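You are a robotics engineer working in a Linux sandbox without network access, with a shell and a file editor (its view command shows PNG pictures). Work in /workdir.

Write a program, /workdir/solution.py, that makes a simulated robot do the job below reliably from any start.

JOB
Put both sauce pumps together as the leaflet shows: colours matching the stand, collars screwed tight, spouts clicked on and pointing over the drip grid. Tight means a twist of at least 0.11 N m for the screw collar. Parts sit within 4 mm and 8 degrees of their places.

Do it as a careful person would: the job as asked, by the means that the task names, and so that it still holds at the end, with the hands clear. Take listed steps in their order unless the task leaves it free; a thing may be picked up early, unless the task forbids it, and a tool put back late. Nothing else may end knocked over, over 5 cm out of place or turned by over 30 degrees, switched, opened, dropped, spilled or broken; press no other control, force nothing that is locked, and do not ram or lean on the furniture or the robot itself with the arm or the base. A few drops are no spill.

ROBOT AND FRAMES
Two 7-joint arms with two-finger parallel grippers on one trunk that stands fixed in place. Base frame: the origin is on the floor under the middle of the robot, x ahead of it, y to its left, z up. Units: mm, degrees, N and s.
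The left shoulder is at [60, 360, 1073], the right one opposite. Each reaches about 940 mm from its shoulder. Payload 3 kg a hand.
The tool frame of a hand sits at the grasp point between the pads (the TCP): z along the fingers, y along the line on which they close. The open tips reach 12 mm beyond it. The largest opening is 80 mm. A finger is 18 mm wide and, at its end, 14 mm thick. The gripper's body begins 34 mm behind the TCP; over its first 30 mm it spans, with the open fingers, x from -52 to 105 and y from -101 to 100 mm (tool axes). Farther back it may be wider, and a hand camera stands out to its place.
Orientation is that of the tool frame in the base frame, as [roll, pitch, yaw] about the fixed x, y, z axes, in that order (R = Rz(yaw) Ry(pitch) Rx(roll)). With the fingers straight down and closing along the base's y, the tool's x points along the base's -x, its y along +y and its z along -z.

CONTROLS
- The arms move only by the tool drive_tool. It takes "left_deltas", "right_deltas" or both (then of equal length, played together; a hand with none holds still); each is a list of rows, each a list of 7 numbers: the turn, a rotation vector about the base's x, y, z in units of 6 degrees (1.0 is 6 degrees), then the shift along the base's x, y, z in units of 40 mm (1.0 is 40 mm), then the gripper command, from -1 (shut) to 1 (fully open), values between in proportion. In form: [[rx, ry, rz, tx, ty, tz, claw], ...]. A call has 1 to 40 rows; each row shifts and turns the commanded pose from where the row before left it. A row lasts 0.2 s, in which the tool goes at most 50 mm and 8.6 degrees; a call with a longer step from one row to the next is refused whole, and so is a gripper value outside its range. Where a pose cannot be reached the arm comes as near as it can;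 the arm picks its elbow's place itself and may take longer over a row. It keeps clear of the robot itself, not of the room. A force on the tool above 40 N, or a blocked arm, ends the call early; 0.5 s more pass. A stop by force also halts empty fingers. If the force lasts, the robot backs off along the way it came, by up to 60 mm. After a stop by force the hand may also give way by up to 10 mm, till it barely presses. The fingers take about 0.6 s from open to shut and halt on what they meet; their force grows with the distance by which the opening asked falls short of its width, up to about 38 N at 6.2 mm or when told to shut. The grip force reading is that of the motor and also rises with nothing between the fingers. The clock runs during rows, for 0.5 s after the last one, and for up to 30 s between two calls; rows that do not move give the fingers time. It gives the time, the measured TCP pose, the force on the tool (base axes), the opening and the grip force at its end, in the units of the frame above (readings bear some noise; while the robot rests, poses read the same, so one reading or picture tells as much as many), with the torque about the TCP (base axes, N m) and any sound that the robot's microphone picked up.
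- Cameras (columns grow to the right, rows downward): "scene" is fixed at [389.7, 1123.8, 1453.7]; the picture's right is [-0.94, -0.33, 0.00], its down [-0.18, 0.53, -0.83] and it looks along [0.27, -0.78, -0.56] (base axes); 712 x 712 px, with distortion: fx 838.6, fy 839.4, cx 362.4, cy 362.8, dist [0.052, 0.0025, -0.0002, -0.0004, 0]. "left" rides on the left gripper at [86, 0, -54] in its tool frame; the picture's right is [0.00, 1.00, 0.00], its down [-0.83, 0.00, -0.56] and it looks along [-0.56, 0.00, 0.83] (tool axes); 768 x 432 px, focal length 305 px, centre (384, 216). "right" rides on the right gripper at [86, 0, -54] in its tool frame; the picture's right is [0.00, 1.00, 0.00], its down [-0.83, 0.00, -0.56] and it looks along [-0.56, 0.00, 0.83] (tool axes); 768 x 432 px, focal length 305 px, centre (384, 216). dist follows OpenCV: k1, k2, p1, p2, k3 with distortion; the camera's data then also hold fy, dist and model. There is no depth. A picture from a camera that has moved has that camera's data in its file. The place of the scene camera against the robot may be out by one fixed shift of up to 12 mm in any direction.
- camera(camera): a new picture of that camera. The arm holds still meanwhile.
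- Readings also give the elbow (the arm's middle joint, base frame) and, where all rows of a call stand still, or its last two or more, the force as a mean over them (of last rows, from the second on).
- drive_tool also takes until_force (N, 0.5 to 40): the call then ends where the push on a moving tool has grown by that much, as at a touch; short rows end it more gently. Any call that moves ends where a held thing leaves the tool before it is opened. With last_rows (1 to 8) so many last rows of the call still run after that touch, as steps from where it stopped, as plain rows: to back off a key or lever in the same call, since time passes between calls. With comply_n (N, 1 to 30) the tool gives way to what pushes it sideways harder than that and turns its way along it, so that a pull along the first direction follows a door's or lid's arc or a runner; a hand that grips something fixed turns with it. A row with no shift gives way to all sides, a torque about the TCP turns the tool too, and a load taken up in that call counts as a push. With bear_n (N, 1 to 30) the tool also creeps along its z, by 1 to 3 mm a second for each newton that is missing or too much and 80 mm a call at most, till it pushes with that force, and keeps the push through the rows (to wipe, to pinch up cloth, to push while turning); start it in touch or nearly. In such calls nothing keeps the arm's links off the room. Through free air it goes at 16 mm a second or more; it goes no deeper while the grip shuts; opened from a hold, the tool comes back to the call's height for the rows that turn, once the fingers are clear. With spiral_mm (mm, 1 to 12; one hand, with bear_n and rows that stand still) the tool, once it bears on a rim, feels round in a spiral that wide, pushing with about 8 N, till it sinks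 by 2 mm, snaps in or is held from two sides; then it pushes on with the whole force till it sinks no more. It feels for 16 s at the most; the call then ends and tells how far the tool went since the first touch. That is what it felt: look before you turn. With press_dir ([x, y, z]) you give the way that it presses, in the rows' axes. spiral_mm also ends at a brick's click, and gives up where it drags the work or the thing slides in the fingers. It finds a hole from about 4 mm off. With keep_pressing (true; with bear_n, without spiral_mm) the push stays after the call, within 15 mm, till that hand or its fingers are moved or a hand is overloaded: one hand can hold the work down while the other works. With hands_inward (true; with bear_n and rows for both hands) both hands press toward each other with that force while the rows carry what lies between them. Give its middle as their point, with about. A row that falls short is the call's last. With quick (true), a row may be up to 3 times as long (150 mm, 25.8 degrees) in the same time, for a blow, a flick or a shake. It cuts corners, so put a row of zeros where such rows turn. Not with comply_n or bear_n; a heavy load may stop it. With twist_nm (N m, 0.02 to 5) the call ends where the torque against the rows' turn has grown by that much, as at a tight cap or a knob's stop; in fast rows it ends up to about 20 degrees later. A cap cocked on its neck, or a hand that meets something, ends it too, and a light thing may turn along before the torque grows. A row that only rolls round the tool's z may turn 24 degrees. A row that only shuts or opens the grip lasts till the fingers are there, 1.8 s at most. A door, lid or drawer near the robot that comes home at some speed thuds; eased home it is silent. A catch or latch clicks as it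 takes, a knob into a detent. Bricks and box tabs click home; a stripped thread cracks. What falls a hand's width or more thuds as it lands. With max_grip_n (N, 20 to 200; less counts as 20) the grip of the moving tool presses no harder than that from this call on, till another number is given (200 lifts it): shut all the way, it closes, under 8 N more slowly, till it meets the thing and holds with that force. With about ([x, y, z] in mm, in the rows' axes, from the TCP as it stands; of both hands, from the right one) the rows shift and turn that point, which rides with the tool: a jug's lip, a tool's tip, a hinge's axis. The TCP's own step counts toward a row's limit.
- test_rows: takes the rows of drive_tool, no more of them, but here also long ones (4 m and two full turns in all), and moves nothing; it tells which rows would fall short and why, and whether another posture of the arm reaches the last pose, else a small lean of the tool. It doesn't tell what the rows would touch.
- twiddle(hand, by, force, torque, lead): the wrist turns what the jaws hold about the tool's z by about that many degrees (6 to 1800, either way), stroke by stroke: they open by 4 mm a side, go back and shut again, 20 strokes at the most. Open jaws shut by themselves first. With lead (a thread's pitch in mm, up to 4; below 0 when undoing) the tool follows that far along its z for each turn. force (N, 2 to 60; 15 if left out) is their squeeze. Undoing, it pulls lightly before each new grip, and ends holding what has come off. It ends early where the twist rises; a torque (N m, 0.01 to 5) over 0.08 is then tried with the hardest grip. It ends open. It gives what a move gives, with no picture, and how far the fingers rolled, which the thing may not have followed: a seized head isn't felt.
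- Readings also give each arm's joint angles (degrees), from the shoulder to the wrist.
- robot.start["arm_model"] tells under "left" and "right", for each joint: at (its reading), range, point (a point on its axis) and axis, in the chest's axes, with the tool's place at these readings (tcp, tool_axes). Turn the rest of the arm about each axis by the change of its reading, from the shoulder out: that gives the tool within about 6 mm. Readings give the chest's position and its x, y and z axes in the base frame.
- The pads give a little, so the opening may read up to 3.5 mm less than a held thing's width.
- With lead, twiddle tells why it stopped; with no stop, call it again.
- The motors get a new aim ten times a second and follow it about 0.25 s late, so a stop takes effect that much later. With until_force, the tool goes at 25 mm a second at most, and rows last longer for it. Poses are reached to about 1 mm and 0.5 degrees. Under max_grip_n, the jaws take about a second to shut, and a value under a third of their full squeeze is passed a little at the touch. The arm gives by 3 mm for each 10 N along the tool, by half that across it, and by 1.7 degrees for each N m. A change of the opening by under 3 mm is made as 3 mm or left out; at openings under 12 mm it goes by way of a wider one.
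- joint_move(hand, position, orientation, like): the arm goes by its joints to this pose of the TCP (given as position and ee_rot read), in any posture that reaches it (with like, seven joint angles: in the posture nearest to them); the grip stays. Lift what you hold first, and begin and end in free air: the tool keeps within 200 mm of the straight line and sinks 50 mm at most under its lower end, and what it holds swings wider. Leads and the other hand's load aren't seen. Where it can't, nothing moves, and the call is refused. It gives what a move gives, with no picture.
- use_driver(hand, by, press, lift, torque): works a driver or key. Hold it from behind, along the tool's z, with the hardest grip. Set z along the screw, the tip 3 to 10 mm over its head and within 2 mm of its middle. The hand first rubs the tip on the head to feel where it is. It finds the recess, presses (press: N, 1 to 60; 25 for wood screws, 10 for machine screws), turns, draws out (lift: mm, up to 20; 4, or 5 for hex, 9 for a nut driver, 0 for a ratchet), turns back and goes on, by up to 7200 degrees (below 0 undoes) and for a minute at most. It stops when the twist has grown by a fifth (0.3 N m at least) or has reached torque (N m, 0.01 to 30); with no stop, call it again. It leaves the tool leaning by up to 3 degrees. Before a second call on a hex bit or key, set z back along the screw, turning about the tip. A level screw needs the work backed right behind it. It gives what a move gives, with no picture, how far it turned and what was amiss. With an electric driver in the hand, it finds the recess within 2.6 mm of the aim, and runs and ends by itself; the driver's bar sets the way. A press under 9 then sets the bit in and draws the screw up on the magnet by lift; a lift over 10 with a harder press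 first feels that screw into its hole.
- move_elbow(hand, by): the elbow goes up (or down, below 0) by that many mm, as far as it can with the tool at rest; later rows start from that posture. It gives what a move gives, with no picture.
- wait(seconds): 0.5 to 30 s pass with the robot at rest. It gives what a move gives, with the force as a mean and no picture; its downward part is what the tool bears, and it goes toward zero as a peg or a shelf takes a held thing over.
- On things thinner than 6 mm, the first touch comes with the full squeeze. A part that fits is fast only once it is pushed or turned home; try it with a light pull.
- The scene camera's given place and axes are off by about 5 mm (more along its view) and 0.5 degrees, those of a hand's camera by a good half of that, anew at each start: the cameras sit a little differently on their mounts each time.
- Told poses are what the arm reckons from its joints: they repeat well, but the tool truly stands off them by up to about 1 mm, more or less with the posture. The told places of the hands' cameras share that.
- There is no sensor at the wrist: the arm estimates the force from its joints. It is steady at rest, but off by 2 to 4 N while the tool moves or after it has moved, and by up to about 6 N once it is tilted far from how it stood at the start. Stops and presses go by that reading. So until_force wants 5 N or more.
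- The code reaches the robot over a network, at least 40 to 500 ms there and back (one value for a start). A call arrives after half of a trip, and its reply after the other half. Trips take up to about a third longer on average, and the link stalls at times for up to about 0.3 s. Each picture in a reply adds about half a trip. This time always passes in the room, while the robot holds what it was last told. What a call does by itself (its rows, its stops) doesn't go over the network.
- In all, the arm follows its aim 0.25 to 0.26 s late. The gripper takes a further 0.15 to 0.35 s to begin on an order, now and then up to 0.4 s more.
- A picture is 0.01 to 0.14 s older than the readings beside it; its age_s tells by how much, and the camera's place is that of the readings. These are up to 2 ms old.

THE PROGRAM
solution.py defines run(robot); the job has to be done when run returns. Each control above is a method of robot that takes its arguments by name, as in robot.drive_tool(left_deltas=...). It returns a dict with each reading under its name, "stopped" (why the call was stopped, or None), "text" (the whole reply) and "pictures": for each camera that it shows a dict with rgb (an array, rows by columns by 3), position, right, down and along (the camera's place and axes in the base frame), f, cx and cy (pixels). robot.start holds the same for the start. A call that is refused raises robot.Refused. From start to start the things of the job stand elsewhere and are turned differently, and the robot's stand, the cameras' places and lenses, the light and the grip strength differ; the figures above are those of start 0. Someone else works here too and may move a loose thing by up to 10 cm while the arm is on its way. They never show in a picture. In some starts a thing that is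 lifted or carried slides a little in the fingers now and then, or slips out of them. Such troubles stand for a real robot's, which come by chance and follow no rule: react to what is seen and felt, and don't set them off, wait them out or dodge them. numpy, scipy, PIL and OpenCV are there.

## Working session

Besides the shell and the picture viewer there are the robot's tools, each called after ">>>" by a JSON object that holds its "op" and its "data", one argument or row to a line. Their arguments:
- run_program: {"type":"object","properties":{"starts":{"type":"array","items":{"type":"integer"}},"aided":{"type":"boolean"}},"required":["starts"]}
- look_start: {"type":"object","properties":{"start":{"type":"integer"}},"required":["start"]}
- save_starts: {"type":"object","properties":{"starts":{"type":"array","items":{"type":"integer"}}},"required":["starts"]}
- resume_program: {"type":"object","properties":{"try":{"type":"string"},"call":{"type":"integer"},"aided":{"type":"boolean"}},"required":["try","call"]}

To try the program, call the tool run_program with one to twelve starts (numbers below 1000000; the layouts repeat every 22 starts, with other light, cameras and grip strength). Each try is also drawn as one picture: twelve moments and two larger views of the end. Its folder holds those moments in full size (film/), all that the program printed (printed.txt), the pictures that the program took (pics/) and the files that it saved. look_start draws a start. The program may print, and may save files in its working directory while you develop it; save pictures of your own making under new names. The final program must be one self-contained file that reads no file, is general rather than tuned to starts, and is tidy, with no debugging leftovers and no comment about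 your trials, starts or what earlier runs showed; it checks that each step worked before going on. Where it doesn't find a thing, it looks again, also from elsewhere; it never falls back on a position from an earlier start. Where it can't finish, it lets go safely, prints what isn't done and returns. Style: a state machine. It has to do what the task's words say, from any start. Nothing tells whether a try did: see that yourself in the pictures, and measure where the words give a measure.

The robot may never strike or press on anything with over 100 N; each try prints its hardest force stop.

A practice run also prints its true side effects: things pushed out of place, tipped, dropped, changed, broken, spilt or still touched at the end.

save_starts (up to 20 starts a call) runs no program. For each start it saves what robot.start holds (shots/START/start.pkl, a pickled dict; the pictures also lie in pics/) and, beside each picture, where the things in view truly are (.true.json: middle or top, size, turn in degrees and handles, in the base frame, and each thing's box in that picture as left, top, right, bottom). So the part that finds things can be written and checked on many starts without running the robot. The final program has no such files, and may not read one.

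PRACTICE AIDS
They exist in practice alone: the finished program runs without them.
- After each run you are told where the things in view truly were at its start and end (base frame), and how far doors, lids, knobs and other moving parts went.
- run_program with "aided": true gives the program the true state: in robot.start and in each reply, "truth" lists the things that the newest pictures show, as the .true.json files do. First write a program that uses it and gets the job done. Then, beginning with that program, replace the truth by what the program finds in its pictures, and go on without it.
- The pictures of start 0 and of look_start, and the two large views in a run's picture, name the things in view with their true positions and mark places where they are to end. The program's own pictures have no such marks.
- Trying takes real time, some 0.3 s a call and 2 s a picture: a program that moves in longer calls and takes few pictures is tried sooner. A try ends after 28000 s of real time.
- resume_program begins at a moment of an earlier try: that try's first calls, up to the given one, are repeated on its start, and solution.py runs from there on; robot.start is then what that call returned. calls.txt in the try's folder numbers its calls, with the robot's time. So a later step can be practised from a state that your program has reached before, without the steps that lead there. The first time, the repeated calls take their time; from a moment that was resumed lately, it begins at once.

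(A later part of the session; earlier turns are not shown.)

```bash
cd /workdir && wc -l src/*.py && cat tmp/y3.py
```

```text
    12 src/a_head.py
   226 src/b_geometry.py
    44 src/c_shapes.py
    73 src/d_kinematics.py
   225 src/e_views.py
   326 src/f_finding.py
   161 src/g_kinds.py
   227 src/h_planning.py
   387 src/i_scene.py
   135 src/j_arm.py
   434 src/k_job.py
  2250 total
# survey detection replay for one kind: y3.py RUNGLOB kindregex reps
exec(open('/workdir/tmp/ov.py').read())
import time
cv2.setNumThreads(1); t0=time.time(); low=n=0
for f in sorted(glob.glob(f'/workdir/runs/{sys.argv[1]}/log.txt')):
    run=f.split('/')[-2]
    mounts={h:Correction([3,3,5,.3,.3,.3]) for h in HANDS}
    files=sorted(glob.glob(f'/workdir/runs/{run}/pics/*.png'),key=lambda f:int(os.path.basename(f).split('_')[0]))[3:]
    d=pickle.load(open(sorted(glob.glob(f'/workdir/runs/{run}/ov/*.pkl'))[0],'rb')); cit=Pose(*d['tool']).inverse()@Pose(*d['told'])
    V=[]
    for g in files[:21]:
        pic=json.load(open(g[:-3]+'json')); pic['rgb']=cv2.imread(g)[...,::-1]; V.append(View(pic,mounts[g.split('_')[-1][:-4]],cit,80))
    sc=Scene(); sc.furnish(V); out=[]
    for kind in SEARCH_ORDER:
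        if re.search(sys.argv[2],kind.name):
            res=[]
            for rep in range(int(sys.argv[3])):
                keep=list(sc.loose); sc.find(kind,V); new=sorted(sc.loose[len(keep):],key=lambda p:p.middle[1]); sc.loose=keep
                res.append([round(edge_support(p,[v for v,_ in nearest_pictures([(v,0) for v in V],p.middle)],sc.things()),2) for p in new]); n+=1
                low+=min(res[-1]+[1])<0.68 or len(new)<sc.missing(kind)
            out.append((kind.name,res)); sc.loose+=new; break
        sc.find(kind,V)
    print(run,out,flush=True)
print(low,n,time.time()-t0)
```

```bash
cd /workdir && cat src/i_scene.py
```

```text
# --------------------------------------------------------------------------
# What the robot knows of the table
# --------------------------------------------------------------------------

PUMP_NAMES = ("sesame oil", "soy sauce")
GUIDE_HEIGHT = 130
SEARCH_RANGE = 180
LEAST_SUPPORT_AND_LIKENESS = {BARRELS: (0.5, 0.12), BALLS: (0.33, 0.42), SPRINGS: (0.58, 0.27), PLUNGERS: (0.58, 0.08)}
BORE_SHADES = {BALLS: (48, 4, 0.42), SPRINGS: (85, 6, 0.56)}


class Part(Thing):
    def __init__(self, kind, pose):
        super().__init__(kind.shape, pose)
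        self.kind = kind
        self.fast = False

    def taking_cost(self, obstacles):
        holds = Holds(self.kind, self.kind.grips, self.pose, Surroundings(obstacles))
        return (holds.best + [grip.cost for grip in self.kind.grips]).min()

    def settle(self, ground):
        """Sets a part that all but rests on the ground exactly so; tells whether it stands upright there."""
        def lowest(pose):
            corners = pose(self.shape.corners)
            heights = corners[:, 2] - ground.under(corners[:, None] + circle(0 * Z, Z, 3, 2)[:, :3]).min(1)
            return corners[heights.argmin()], heights.min()

        up = Z if self.pose.axis[2] > 0 or self.kind is BALLS else -Z
        upright = self.pose.turned(align(self.pose.axis, up), self.middle)
        if self.kind is BALLS:
            self.pose = upright
        if np.radians(angle_between(self.pose.axis, up)) * self.shape.radius < 2 and abs(lowest(upright)[1]) < 2.5:
            self.pose = upright.shifted(-lowest(upright)[1] * Z)
            return True
        for _ in range(5):
            (corner, height), bulk, gyration = lowest(self.pose), self.pose(self.kind.look.bulk), self.shape.radius / 2
            lever = np.cross(corner - bulk, Z) / gyration * (height < 0)
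            rise = -height / (1 + lever @ lever) * (-5 < height < 3.5)
            self.pose = self.pose.turned(turn(lever, np.degrees(rise / gyration)), bulk).shifted(rise * Z)
        return False


class Load:
    """A part between the fingers. Its slides are followed against the last picture that showed it well."""

    def __init__(self, part, grip, tool, gap):
        held = tool.inverse() @ part.pose
        pinch = held @ grip.pose
        self.part, self.planned, self.gap, self.unsure = part, grip, gap, grip.rough
        self.held = self.seen = held.turned(align(pinch.R[:, 1], Y), pinch.p).shifted(-pinch.p[1] * Y)
        self.reference, self.support = None, 0.0

    @property
    def grip(self):
        return self.planned._replace(pose=self.held.inverse())

    def follow(self, view, others):
        """Follows the part in a new picture; the hold is unsure once the part has swung or is lost to sight."""
        shape, pose = self.part.shape, view.tool @ self.seen
        pivot = Pose(pose.local(view.tool.p) * Z, turn(Z, heading(view.tool.R[:, 1] @ pose.R) - 90))
        if self.reference is None:
            self.refer_to(view, best_fit(shape, [pose], (1, 0.7, 1, 0.5, 1.5, 1), pivot, [view], others))
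            return
        now = edge_support(Thing(shape, pose), [view], others)
        if now > 0.8 * self.support:
            return
        best = self.likeliest_slide(view, others, pivot, far=now < 0.6 * self.support)
        moved = view.tool.inverse() @ best.pose
        earlier = edge_support(Thing(shape, self.reference.tool @ moved), [self.reference], [])
        log("follow", self.support, now, earlier, best.support, best.middle - pose(shape.middle), rotation_vector(best.pose.R @ pose.R.T))
        if best.support > max(now + 0.15, earlier + 0.15, 0.85 * self.support, 0.5):
            log("SLID")
            self.held = moved @ self.seen.inverse() @ self.held
            self.unsure = angle_between(self.held.R[2], self.planned.pose.axis) > 8
            self.refer_to(view, best)
        elif now < 0.4 * self.support:
            log("LOST")
            self.unsure = True

    def likeliest_slide(self, view, others, pivot, far):
        """The part as its weight has made it drop or swing between the pads; the simpler slides are preferred."""
        pose, closing = view.tool @ self.seen, view.tool.R[:, 1]
        ups = np.linspace(Z, view.tool.R @ self.reference.tool.R[2], 3)
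        downs = unit(np.outer(ups @ closing, closing) - ups)[:1 if angle_between(ups[0], ups[-1]) < 15 else 3]

        def search(angles, drops, spread):
            poses = [pose.turned(turn(closing, angle), pose(pivot.p)).shifted(drop * down)
                     for angle, drop in grid(angles, drops) for down in downs[:3 if drop else 1]]
            return best_fit(self.part.shape, poses, spread, pivot, [view], others)

        fits = [search([0], range(17), (0.5, 0.3, 1, 0.3, 0.5, 2)),
                search(range(-8, 9, 2), [0], (0.7, 0.3, 0.7, 0.3, 2, 2)),
                search(range(-8, 9, 2), range(0, 17, 2), (1, 0.3, 2, 0.3, 3, 2))]
        if far:
            lever = pose.R @ (self.part.kind.look.bulk - pivot.p)
            hanging = np.degrees(np.arctan2(np.cross(lever, downs) @ closing, downs @ lever))
            swings = [angle for angle in range(-48, 49, 6) if min(0, *hanging) <= angle <= max(0, *hanging)]
            fits.append(max((search(span(1.5, angle), (0, 3, 6), (2, 0.3, 2, 0.3, 3, 2)) for angle in swings),
                            key=Thing.merit))
        return fits[np.argmax([each.support - 0.04 * min(i, 2) for i, each in enumerate(fits)])]

    def refer_to(self, view, thing):
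        self.reference, self.seen, self.support = view, view.tool.inverse() @ thing.pose, thing.support


class Pump:
    def __init__(self, stand, x):
        self.stand, self.x = stand, x
        self.parts = {}

    def shown(self):
        return [part for part in self.parts.values() if not part.kind.hidden]

    def seat(self, height):
        """The upright pose at this height on the pump's axis, as its barrel, its jar or its pocket gives it."""
        pocket = self.stand.pose @ Pose((self.x, POCKET_Y, height))
        for part in [self.parts[kind] for kind in (BARRELS, *JARS) if kind in self.parts][:1]:
            yaw = wrap(2 * heading(part.pose.R[:, 0] @ pocket.R)) / 2
            return Pose((*top_of(part)[:2], pocket.p[2]), turn(Z, yaw) @ pocket.R)
        return pocket

    def mouth(self, height):
        """Like the seat, but above the plunger's stem once that stands there, since it may lean."""
        seat = self.seat(height)
        if PLUNGERS in self.parts:
            seat.p[:2] = top_of(self.parts[PLUNGERS])[:2]
        return seat

    def way_in(self, kind):
        """The way of a part's foot from just over the mouth till it is let go or must have touched."""
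        depth = kind.entry - kind.release
        if PLUNGERS in self.parts:
            return [self.mouth(kind.entry + 3).p, self.mouth(kind.entry - 0.45 * depth).p,
                    self.seat(kind.entry - 0.85 * depth).p, self.seat(kind.release - 5).p]
        return [self.seat(kind.entry + 3).p, self.seat(kind.release - (0 if kind.hidden else 5)).p]

    def leaning_plunger(self, views, others):
        """The plunger as it leans with its play: about its head or, once that is on, about the collar's hole."""
        most, height = (3.8, GUIDE_HEIGHT) if COLLARS in self.parts else (6.4, PLUNGERS.home + 8)
        seat, pivot = self.seat(PLUNGERS.home), Pose((height - PLUNGERS.home) * Z)
        leans = [turn(lean, most / 4.2) for lean in grid(range(-4, 5), range(-4, 5), [0]) if lean @ lean < 18]
        return best_fit(PLUNGER_BY_TIP, [seat.turned(lean, seat(pivot.p)) for lean in leans],
                        (0.5, 0.5, 0.3, 2, 2, 0.01), pivot, views, others)

    def pointing_spout(self, views, others):
        """The spout, whichever way it points. Its weight makes the plunger lean toward the nozzle."""
        lean = Pose().turned(turn(X, 2.8), (GUIDE_HEIGHT - SPOUTS[0].home) * Z)
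        sectors = [[self.seat(SPOUTS[0].home + rise) @ Pose(rotation=turn(Z, first + yaw)) @ lean
                    for rise, yaw in grid((0, 3), range(0, 30, 3))] for first in range(0, 360, 30)]
        return max((best_fit(SPOUT, poses, (1.5, 1.5, 1.5, 2, 2, 3), Pose(), views, others) for poses in sectors),
                   key=Thing.merit)

    def shows_in_bore(self, kind, view):
        """Whether the bore's middle is as light, against its wall, as it is with the ball or the spring in it."""
        def brightness(height, radii):
            points = np.vstack([circle(height * Z, Z, radius, 0.7)[:, :3] for radius in radii])
            tones = view.read(view.tones, view.project(self.parts[BARRELS].pose(points)))
            return np.exp(2 * np.log(tones.mean(1)).mean())

        height, radius, least = BORE_SHADES[kind]
        shade = brightness(height, range(1, radius + 1)) / brightness(92, [9.7])
        log("bore", kind.name, shade, view)
        return shade > least

    def height_of(self, part):
        return part.pose.p[2] - self.stand.pose.p[2]

    def spout_error(self, spout):
        """By how many degrees the spout has to be turned to point over the drip grid."""
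        return wrap(heading(self.stand.pose.R[:, 0]) - heading(spout.pose.R[:, 0]))


def top_of(part):
    return part.pose(part.shape.corners[:, 2].max() * Z)


class Scene:
    def __init__(self):
        self.table = self.stand = None
        self.racks, self.leaflets, self.pumps, self.loose = [], [], [], []

    def assembly(self):
        """The stand and the parts that show on it."""
        return [self.stand] + [part for pump in self.pumps for part in pump.shown()] if self.stand else []

    def things(self, without=None):
        return [thing for thing in self.racks + self.leaflets + self.assembly() + self.loose if thing is not without]

    def forget(self, part):
        self.loose = [other for other in self.loose if other is not part]
        for pump in self.pumps:
            pump.parts = {kind: other for kind, other in pump.parts.items() if other is not part}

    def ground(self):
        return Relief(self.racks + self.assembly())

    def bounds(self):
        return self.table.min(0)[:2], self.table.max(0)[:2]

    def furnish(self, views):
        """Finds the table, the racks, the stand and the leaflet, and calibrates the cameras on them."""
        self.table = find_table(open_colours(views, []))
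        if self.table is None:
            raise Setback("the table is not to be seen")
        pictures = open_colours(views, [], self.table)
        corrections = list({view.mount: None for view in views}) + [view.drift for view in views]
        for _ in range(3):
            racks = [find_rack(pictures, RACK_LOOK, place)
                     for place in likely_places(RACK_LOOK, pictures, *self.bounds(), 2)]
            stands = [recognise(STAND_LOOK, place, pictures, racks, Relief([]))
                      for place in likely_places(STAND_LOOK, pictures, *self.bounds(), 3)]
            found = racks + sorted(stands, key=Thing.merit)[-1:]
            fit([Freedom([thing], LEVEL) for thing in found], views, found, (8, 5, 3, 2), corrections)
            log("furniture", [round(edge_support(thing, views, found), 2) for thing in found], [c.pose.p for c in corrections[:2]])
            if len(found) == 3 and min(edge_support(thing, views, found) for thing in found) > 0.55:
                break
        else:
            raise Setback("the racks and the stand are not clearly seen")
        self.racks, self.stand = racks, found[-1]
        self.leaflets = list(filter(None, [find_leaflet(open_colours(views, [self.stand]))]))
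        self.pumps = [Pump(self.stand, x) for x in span(POCKET_X)]

    def refine(self, part, views):
        """Fits a loose part to close views, which show a large one's tilt poorly; tells whether they bear it out."""
        others, ground = self.things(without=part), self.ground()
        if views[-1].share_seen(part, others) < (0.9 if part.kind is BALLS else 0.35):
            log("   -> hidden", part, views[-1])
            return True
        if part.kind is BALLS:
            middle, contrast = ball_blob(open_colours(views[-1:], others[len(self.racks):]), part.middle)
            part.pose = part.pose.shifted(middle - part.middle)
            log("   ->", part, contrast, views[-1])
            return contrast > 0.12
        tilt = 3 if part.shape.radius < 50 else 0.02
        spread = LEVEL if part.settle(ground) else (3, 3, 0.1, tilt, tilt, 4)
        fit([Freedom([part], spread)], views, others, (8, 5, 3))
        poses = [part.pose.shifted(shift) for shift in grid(*[np.linspace(-3, 3, 5)] * 2, [0])]
        part.pose = best_fit(part.shape, poses, spread, Pose(part.shape.middle, part.pose.R.T), views, others).pose
        part.settle(ground)
        support = edge_support(part, views[-1:], others)
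        log("   ->", part, support, views[-1].share_seen(part, others), views[-1])
        return support > 0.3 and edge_support(part, views, others) > 0.45

    def track(self, views, carried=()):
        """Fits the stand, then what has play on it, to close views; tells whether they bear it out."""
        things, assembly = self.things() + list(carried), self.assembly()
        poses = [thing.pose for thing in assembly]
        freedom = Freedom(assembly, (3, 3, 0.7, 0.001, 0.001, 1.5))
        freedom.move(np.array([0, 0, TABLE - self.stand.pose.p[2], 0, 0, 0]))
        fit([freedom], views, things, (8, 5, 3, 2))
        hits = edge_hits(assembly, views, things)
        log("track", self.stand.pose.p, heading(self.stand.pose.R[:, 0]), len(hits), hits.sum() / max(len(hits), 1))
        if len(hits) > 60 and max(hits.mean(), edge_support(self.stand, views, things)) < 0.48:
            for thing, pose in zip(assembly, poses):
                thing.pose = pose
            return False
        for pump in self.pumps:
            if pump.shown():
                fit([Freedom(pump.shown(), (0.7, 0.7, 0.01, 0.001, 0.001, 1))], views, things, (3, 2))
            if PLUNGERS in pump.parts and not any(kind in pump.parts for kind in SPOUTS):
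                self.track_plunger(pump, views, things)
        return True

    @staticmethod
    def track_plunger(pump, views, things):
        plunger = pump.parts[PLUNGERS]
        others = [thing for thing in things if thing is not plunger]
        tip = top_of(plunger) + circle(0 * Z, Z, 5, 3)[:, :3]
        if any(view.visible(tip, others).all() for view in views):
            leaning = pump.leaning_plunger(views, others)
            support = edge_support(Thing(leaning.shape, plunger.pose), views, others)
            log("lean", top_of(leaning) - top_of(plunger), leaning.support, support)
            if leaning.support > max(support, 0.42) + 0.08:
                plunger.pose = leaning.pose

    def seated(self, part, pump, views):
        """Fits a part on its pump to close views; tells whether it sits in its place."""
        kind, things = part.kind, self.things(without=part)
        if kind is PLUNGERS:
            best = pump.leaning_plunger(views, things)
        elif kind in SPOUTS:
            best = pump.pointing_spout(views, things)
        else:
            poses = [part.pose] + [pump.seat(height) for height in np.arange(kind.home, kind.release + 4, 3)]
            best = best_fit(kind.shape, poses, (1.5, 1.5, 1.5, 2, 2, 4), Pose(kind.shape.middle), views, things)
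        x, y, height = self.stand.pose.local(best.pose.p) - (pump.x, POCKET_Y, 0)
        log("inspect", Part(kind, best.pose), best.support, np.array([x, y, height]), pump.spout_error(best), *views)
        if best.support < 0.55 or np.hypot(x, y) > 7 or not kind.home - 3.5 < height < kind.release + 3.5:
            return False
        part.pose = best.pose
        return True

    def find_stand(self, views):
        """Finds the stand anew, with all that is on it; tells whether it did."""
        pictures = open_colours(views, self.leaflets, self.table)
        stands = [recognise(STAND_LOOK, place, pictures, self.racks, Relief([]))
                  for place in likely_places(STAND_LOOK, pictures, *self.bounds(), 3)]
        for stand in sorted(stands, key=Thing.merit)[-1:]:
            motion = stand.pose @ self.stand.pose.inverse()
            for thing in self.assembly():
                thing.pose = motion @ thing.pose
        return self.track(views)

    def foreseen(self, kind):
        """The parts that will stand on the pumps when the kind's turn comes."""
        return [Part(each, pump.seat(each.release)) for step in LEAFLET_STEPS[:kind.step]
                for each, pump in zip(step, self.pumps)]

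    def plan(self, part, pump, shunned=(), fitting=True):
        kind, things = part.kind, self.things(without=part)
        now = Surroundings(things)
        later = now if fitting else Surroundings(things + self.foreseen(kind))
        setting = now, pump.seat(kind.release), later, self.table, shunned, fitting
        plan = plan_transfer(part, kind.grips, *setting)
        if np.isfinite(plan.cost):
            return plan
        return plan_transfer(part, kind.grips + best_rough_grips(part, now, shunned), *setting)

    def plan_aside(self, part, shunned=()):
        pump = self.pumps[LEAFLET_STEPS[part.kind.step].index(part.kind)]
        return self.plan(part, pump, shunned, fitting=False)

    def next_transfer(self, parts, pump, shunned):
        """Frees what the pumps would hem in; else brings one of the parts on; else clears what blocks them."""
        early = [part for part in self.loose
                 if parts[0].kind in JARS and part.kind not in JARS and self.hemmed_in(part)]
        for plans in ((self.plan_aside(part, shunned) for part in early),
                      (self.plan(part, pump, shunned) for part in parts),
                      (self.plan_aside(other, shunned) for part in parts for other in self.blockers(part))):
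            possible = [plan for plan in plans if np.isfinite(plan.cost)]
            if possible:
                return min(possible, key=lambda plan: plan.cost)
        return None

    def hemmed_in(self, part):
        """Whether the part will be much harder to take once the pumps have grown to its step."""
        staying = self.racks + [self.stand] + [other for other in self.loose
                                               if other is not part and other.kind.step >= part.kind.step]
        return part.taking_cost(staying + self.foreseen(part.kind)) > part.taking_cost(staying) + STOPOVER_COST

    def blockers(self, part):
        """The loose parts without any one of which the part could be taken."""
        things = self.things(without=part)
        if np.isfinite(part.taking_cost(things)):
            return []
        return [other for other in self.loose if 0 < np.linalg.norm(other.middle - part.middle) < 200
                and np.isfinite(part.taking_cost([thing for thing in things if thing is not other]))]

    def missing(self, kind):
        """How many parts of the kind are neither fitted nor known to lie on the table."""
        needed = sum(kind is each and kind not in pump.parts
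                     for step in LEAFLET_STEPS for each, pump in zip(step, self.pumps))
        return needed - sum(part.kind is kind for part in self.loose)

    def find(self, kind, views, near=None):
        """Looks for the kind's missing parts, all over the table or near a place; gives the doubtful places."""
        ground, (low, high), doubtful = self.ground(), self.bounds(), []
        if near is not None:
            middle = np.clip(near[:2], low, high)
            low, high = np.maximum(low, middle - SEARCH_RANGE), np.minimum(high, middle + SEARCH_RANGE)
        recogniser = recognise_ball if kind is BALLS else recognise
        for _ in range(3):
            if not self.missing(kind):
                break
            pictures = open_colours(views, self.leaflets + self.assembly() + self.loose, self.table)
            places = likely_places(kind.look, pictures, low, high, self.missing(kind) + (6 if kind is BALLS else 2))
            found, doubtful = [recogniser(kind.look, place, pictures, self.things(), ground) for place in places], []
            for thing in sorted(found, key=Thing.merit, reverse=True):
                if any(np.linalg.norm(thing.middle - part.middle) < 0.7 * kind.shape.radius
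                       for part in self.loose if part.kind is kind):
                    continue
                if self.missing(kind) and convincing(kind, thing):
                    self.loose.append(Part(kind, thing.pose))
                    self.loose[-1].settle(ground)
                    log("found", self.loose[-1], thing.support, thing.likeness)
                elif self.missing(kind) and thing.support > 0.15:
                    doubtful.append(thing.middle)
                    log("hint", kind.name, thing.middle, thing.support, thing.likeness)
        return doubtful[:self.missing(kind) + 1]


def convincing(kind, thing):
    support, likeness = LEAST_SUPPORT_AND_LIKENESS.get(kind, (0.55, 0.17))
    return thing.support >= support and thing.likeness >= likeness
```

```bash
cd /workdir && cat src/e_views.py
```

```text
# --------------------------------------------------------------------------
# Pictures, and fitting the things' outlines to them
# --------------------------------------------------------------------------

UNKNOWN, WOOD, TEAL, ORANGE, GREEN, DARK, GREY, LIGHT = range(8)
WOOD_COLOUR, TEAL_COLOUR = np.array([(150, 94, 48), (85, 102, 97)])


def hues(pixels):
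    r, g, b = np.moveaxis(pixels + np.float32(4), -1, 0)
    return np.log(r / g), np.log(g / b), g


def classify(rgb):
    """Names each pixel's colour, after balancing the picture on the table and the mats."""
    smooth = cv2.GaussianBlur(rgb.astype(np.float32), (0, 0), 0.8)
    sample = smooth[::4, ::4].reshape(-1, 3)
    red, yellow, level = hues(sample)
    wood = (np.abs(red - 0.47) < 0.12) & (np.abs(yellow - 0.63) < 0.15) & (level > 60)
    teal = (np.abs(red + 0.17) < 0.1) & (np.abs(yellow - 0.05) < 0.1) & (level > 60)
    gains = np.vstack([WOOD_COLOUR / sample[wood], TEAL_COLOUR / sample[teal], np.ones((100, 3))])
    red, yellow, level = hues(smooth * np.median(gains, 0).astype(np.float32))
    return np.select([(yellow > 0.9) & (red > 0.3) & (level > 22),
                      (red < 0.1) & (yellow - red > 0.5) & (yellow > 0.25) & (level > 25),
                      (red < -0.1) & (level > 75) | (red < -0.15) & (level > 20),
                      level < 42, (red > 0.37) & (yellow > 0.42), level > 122],
                     [ORANGE, GREEN, TEAL, DARK, WOOD, LIGHT], GREY).astype(np.uint8)


def finger_corners(gap):
    """The corners of the convex pieces of both fingers, in the tool's frame."""
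    pieces = ([(9.5, 0, 9.5), (9.5, 10, 9.5), (9.5, 0, -9), (11, 16, -9)],
              [(9.5, 5, -8), (11, 16, -8), (12, 12, -36), (12, 30, -26), (12, 30, -36)])
    return [np.array([(front * x, side * (gap / 2 + y), z) for x, y, z in piece for front in (1, -1)])
            for piece in pieces for side in (1, -1)]


class Correction:
    """An error of a camera's told pose, in the camera's own frame."""

    def __init__(self, spread):
        self.pose = Pose()
        self.spread = np.array(spread, float)


class View:
    def __init__(self, picture, mount, camera_in_tool, gap):
        self.told = camera_pose(picture)
        self.tool = self.told @ camera_in_tool.inverse()
        self.mount, self.gap = mount, gap
        self.drift = Correction([0.5, 0.5, 0.5, 0.05, 0.05, 0.05])
        self.focus = picture["f"]
        self.centre = np.array([picture["cx"], picture["cy"]]) - 0.5
        self.tones = (1000 * cv2.GaussianBlur(np.sqrt(picture["rgb"] + np.float32(4)), (0, 0), 0.7)).astype(np.uint16)
        self.colours = classify(picture["rgb"])
        self.mask_fingers(5)

    @property
    def camera(self):
        return self.told @ self.mount.pose @ self.drift.pose

    def mask_fingers(self, margin):
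        self.blind = self.silhouette([self.tool(piece) for piece in finger_corners(self.gap)], margin)
        self.blind[:4] = self.blind[-4:] = self.blind[:, :4] = self.blind[:, -4:] = True

    def pixels(self, local):
        return self.centre + self.focus * local[..., :2] / np.maximum(local[..., 2:], 1)

    def projection(self):
        lens = np.array([(self.focus, 0, self.centre[0]), (0, self.focus, self.centre[1]), (0, 0, 1)])
        back = self.camera.inverse()
        return lens @ np.column_stack([back.R, back.p])

    def project(self, points):
        matrix = self.projection().astype(np.float32)
        scaled = points @ matrix[:, :3].T + matrix[:, 3]
        return scaled[..., :2] / np.maximum(scaled[..., 2:], 1e-3)

    @staticmethod
    def read(image, pixels):
        column, row = (np.clip(pixels[..., i] + 0.5, 0, image.shape[1 - i] - 1).astype(np.int32) for i in (0, 1))
        return image[row, column]

    def silhouette(self, pieces, margin=0):
        """The pixels covered by convex pieces, each given by its corners."""
        mask = np.zeros(self.colours.shape, np.uint8)
        camera = self.camera
        for piece in pieces:
            local = camera.local(piece)
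            front, back = local[local[:, 2] >= 10], local[local[:, 2] < 10, None]
            cuts = front + (back - front) * (front[:, 2:] - 10) / (front[:, 2:] - back[..., 2:])
            if len(front):
                corners = self.pixels(np.vstack([front, cuts.reshape(-1, 3)]))
                cv2.fillConvexPoly(mask, cv2.convexHull(np.rint(4 * corners).astype(np.int32)), 1, shift=2)
        disc = cv2.getStructuringElement(cv2.MORPH_ELLIPSE, (2 * abs(margin) + 1,) * 2)
        return (cv2.dilate if margin >= 0 else cv2.erode)(mask, disc) > 0

    def visible(self, points, others):
        camera = self.camera
        local = camera.local(points)
        seen = (local[:, 2] > 25) & ~self.read(self.blind, self.pixels(local))
        for other in others:
            if seen.any():
                seen[seen] = ~other.shape.hides(other.pose.local(camera.p), other.pose.local(points[seen]), -0.7)
        return seen

    def share_seen(self, thing, others):
        return self.visible(thing.pose(thing.shape.outline(thing.pose.local(self.camera.p))[:, :3]), others).mean()

    def find_edges(self, pixels, normals, width):
        """How far along each normal the likeliest edge lies, and its strength."""
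        steps = np.arange(-width - 1, width + 1.01, 0.5)
        across_edge = pixels[:, None] + steps[:, None] * normals[:, None]
        along_edge = normals[:, None, ::-1] * (1, -1)
        profiles = sum(cv2.remap(self.tones, (across_edge + k * along_edge).astype(np.float32), None,
                                 cv2.INTER_CUBIC, borderMode=cv2.BORDER_REPLICATE) / 3000.0 for k in (-1.5, 0, 1.5))
        slope = np.linalg.norm(profiles[:, 2:] - profiles[:, :-2], axis=2)
        before, here, after = slope[:, :-2], slope[:, 1:-1], slope[:, 2:]
        steps = steps[2:-2]
        merit = ((here >= before) & (here > after)) * np.minimum(here, 1) * np.exp(-0.5 * (steps / (0.6 * width)) ** 2)
        best = np.arange(len(pixels)), merit.argmax(1)
        curvature = np.minimum(before[best] - 2 * here[best] + after[best], -1e-6)
        offsets = steps[best[1]] + np.clip(0.25 * (before[best] - after[best]) / curvature, -0.5, 0.5)
        return offsets, here[best] * (merit[best] > 0)

    def match(self, thing, others, width):
        """The thing's visible outline: points, their gradients, pixel offsets to the edges found, weights."""
        camera = self.camera
        middle = camera.local(thing.middle)
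        if np.linalg.norm(middle) > 520 + thing.shape.radius / 2 or middle[2] < -thing.shape.radius:
            return None
        samples = thing.shape.outline(thing.pose.local(camera.p))
        points = thing.pose(samples[:, :3])
        seen = self.visible(points, [other for other in others if other is not thing])
        if seen.sum() < 6:
            return None
        local = camera.local(points[seen])
        pixels = self.pixels(local)
        tangents = unit(self.pixels(local + 0.1 * samples[seen, 3:] @ thing.pose.R.T @ camera.R) - pixels)
        normals = tangents[:, ::-1] * (-1, 1)
        offsets, strengths = self.find_edges(pixels, normals, width)
        depth = local[:, 2:]
        gradients = self.focus / depth * np.hstack([normals, -(normals * local[:, :2]).sum(1, keepdims=True) / depth])
        return local, gradients, offsets, np.clip((strengths - 0.1) / 0.4, 0, 1)


def camera_pose(picture):
    axes = np.stack([picture[name] for name in ("right", "down", "along")], 1)
    return Pose(picture["position"], Rotation.from_matrix(axes).as_matrix())


def nudge(step):
    """The pose of a shift (mm) and a rotation vector (degrees)."""
    return Pose(step[:3], Rotation.from_rotvec(step[3:], degrees=True).as_matrix())


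class Freedom:
    """Things that may move as one in a fit, with the spreads of their shift and turn in the given frame."""

    def __init__(self, things, spread, frame=None):
        self.things = things
        self.spread = np.array(spread, float)
        self.frame = frame or Pose(things[0].middle)

    def move(self, step):
        motion = self.frame @ nudge(step) @ self.frame.inverse()
        for thing in self.things:
            thing.pose = motion @ thing.pose


def fit(freedoms, views, others, widths=(5, 3, 2), corrections=()):
    """Moves the things, and corrects the cameras, till the outlines lie on the pictures' edges."""
    unknowns = list(freedoms) + list(corrections)
    columns = {unknown: np.arange(6) + 6 * i for i, unknown in enumerate(unknowns)}
    stiffness = np.concatenate([unknown.spread for unknown in unknowns]) ** -2.0
    total = np.zeros(len(stiffness))
    for width in widths:
        blocks = []
        for view, freedom in itertools.product(views, freedoms):
            camera = freedom.frame.inverse() @ view.camera
            for found in filter(None, (view.match(thing, others, width) for thing in freedom.things)):
                local, gradients, offsets, weights = found
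                pull = gradients @ camera.R.T
                rows = [pull, np.radians(np.cross(camera(local), pull))]
                used = [columns[freedom]]
                for correction in (c for c in (view.mount, view.drift) if c in columns):
                    rows += [-gradients, -np.radians(np.cross(local, gradients))]
                    used.append(columns[correction])
                blocks.append((np.hstack(rows), np.concatenate(used), offsets, weights))
        step = np.zeros(len(stiffness))
        for softness in np.geomspace(width, max(width / 4, 0.5), 4):
            system, right = np.diag(stiffness), -stiffness * total
            for rows, used, offsets, weights in blocks:
                trust = 0.5 * weights / (1 + ((offsets - rows @ step[used]) / softness) ** 2)
                system[np.ix_(used, used)] += rows.T * trust @ rows
                right[used] += rows.T @ (trust * offsets)
            step = np.linalg.solve(system, right)
        total += step
        for freedom in freedoms:
            freedom.move(step[columns[freedom]])
        for correction in corrections:
            correction.pose = correction.pose @ nudge(step[columns[correction]])


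def edge_support(thing, views, others, blur=1):
    """The share of the thing's visible outline that lies on an edge."""
    hits = edge_hits([thing], views, others, blur)
    return float(hits.sum() / (len(hits) + 8))


def edge_hits(things, views, others, blur=1):
    """For each visible sample of the things' outlines, how well it lies on an edge."""
    found = filter(None, (view.match(thing, others, 1 + 2 * blur) for view in views for thing in things))
    return np.concatenate([[]] + [weights * np.exp(-0.5 * (offsets / blur) ** 2) for _, _, offsets, weights in found])


def best_fit(shape, poses, spread, pivot, views, others):
    """The best supported thing after fitting the likeliest of many poses; pivot lies in the shape's frame."""
    trials = sorted((Thing(shape, pose) for pose in poses), key=lambda each: edge_support(each, views, others, 2))
    for trial in trials[-4:]:
        fit([Freedom([trial], spread, trial.pose @ pivot)], views, others, (5, 4, 3, 2, 2))
        trial.support = edge_support(trial, views, others)
    return max(trials[-4:], key=Thing.merit)
```

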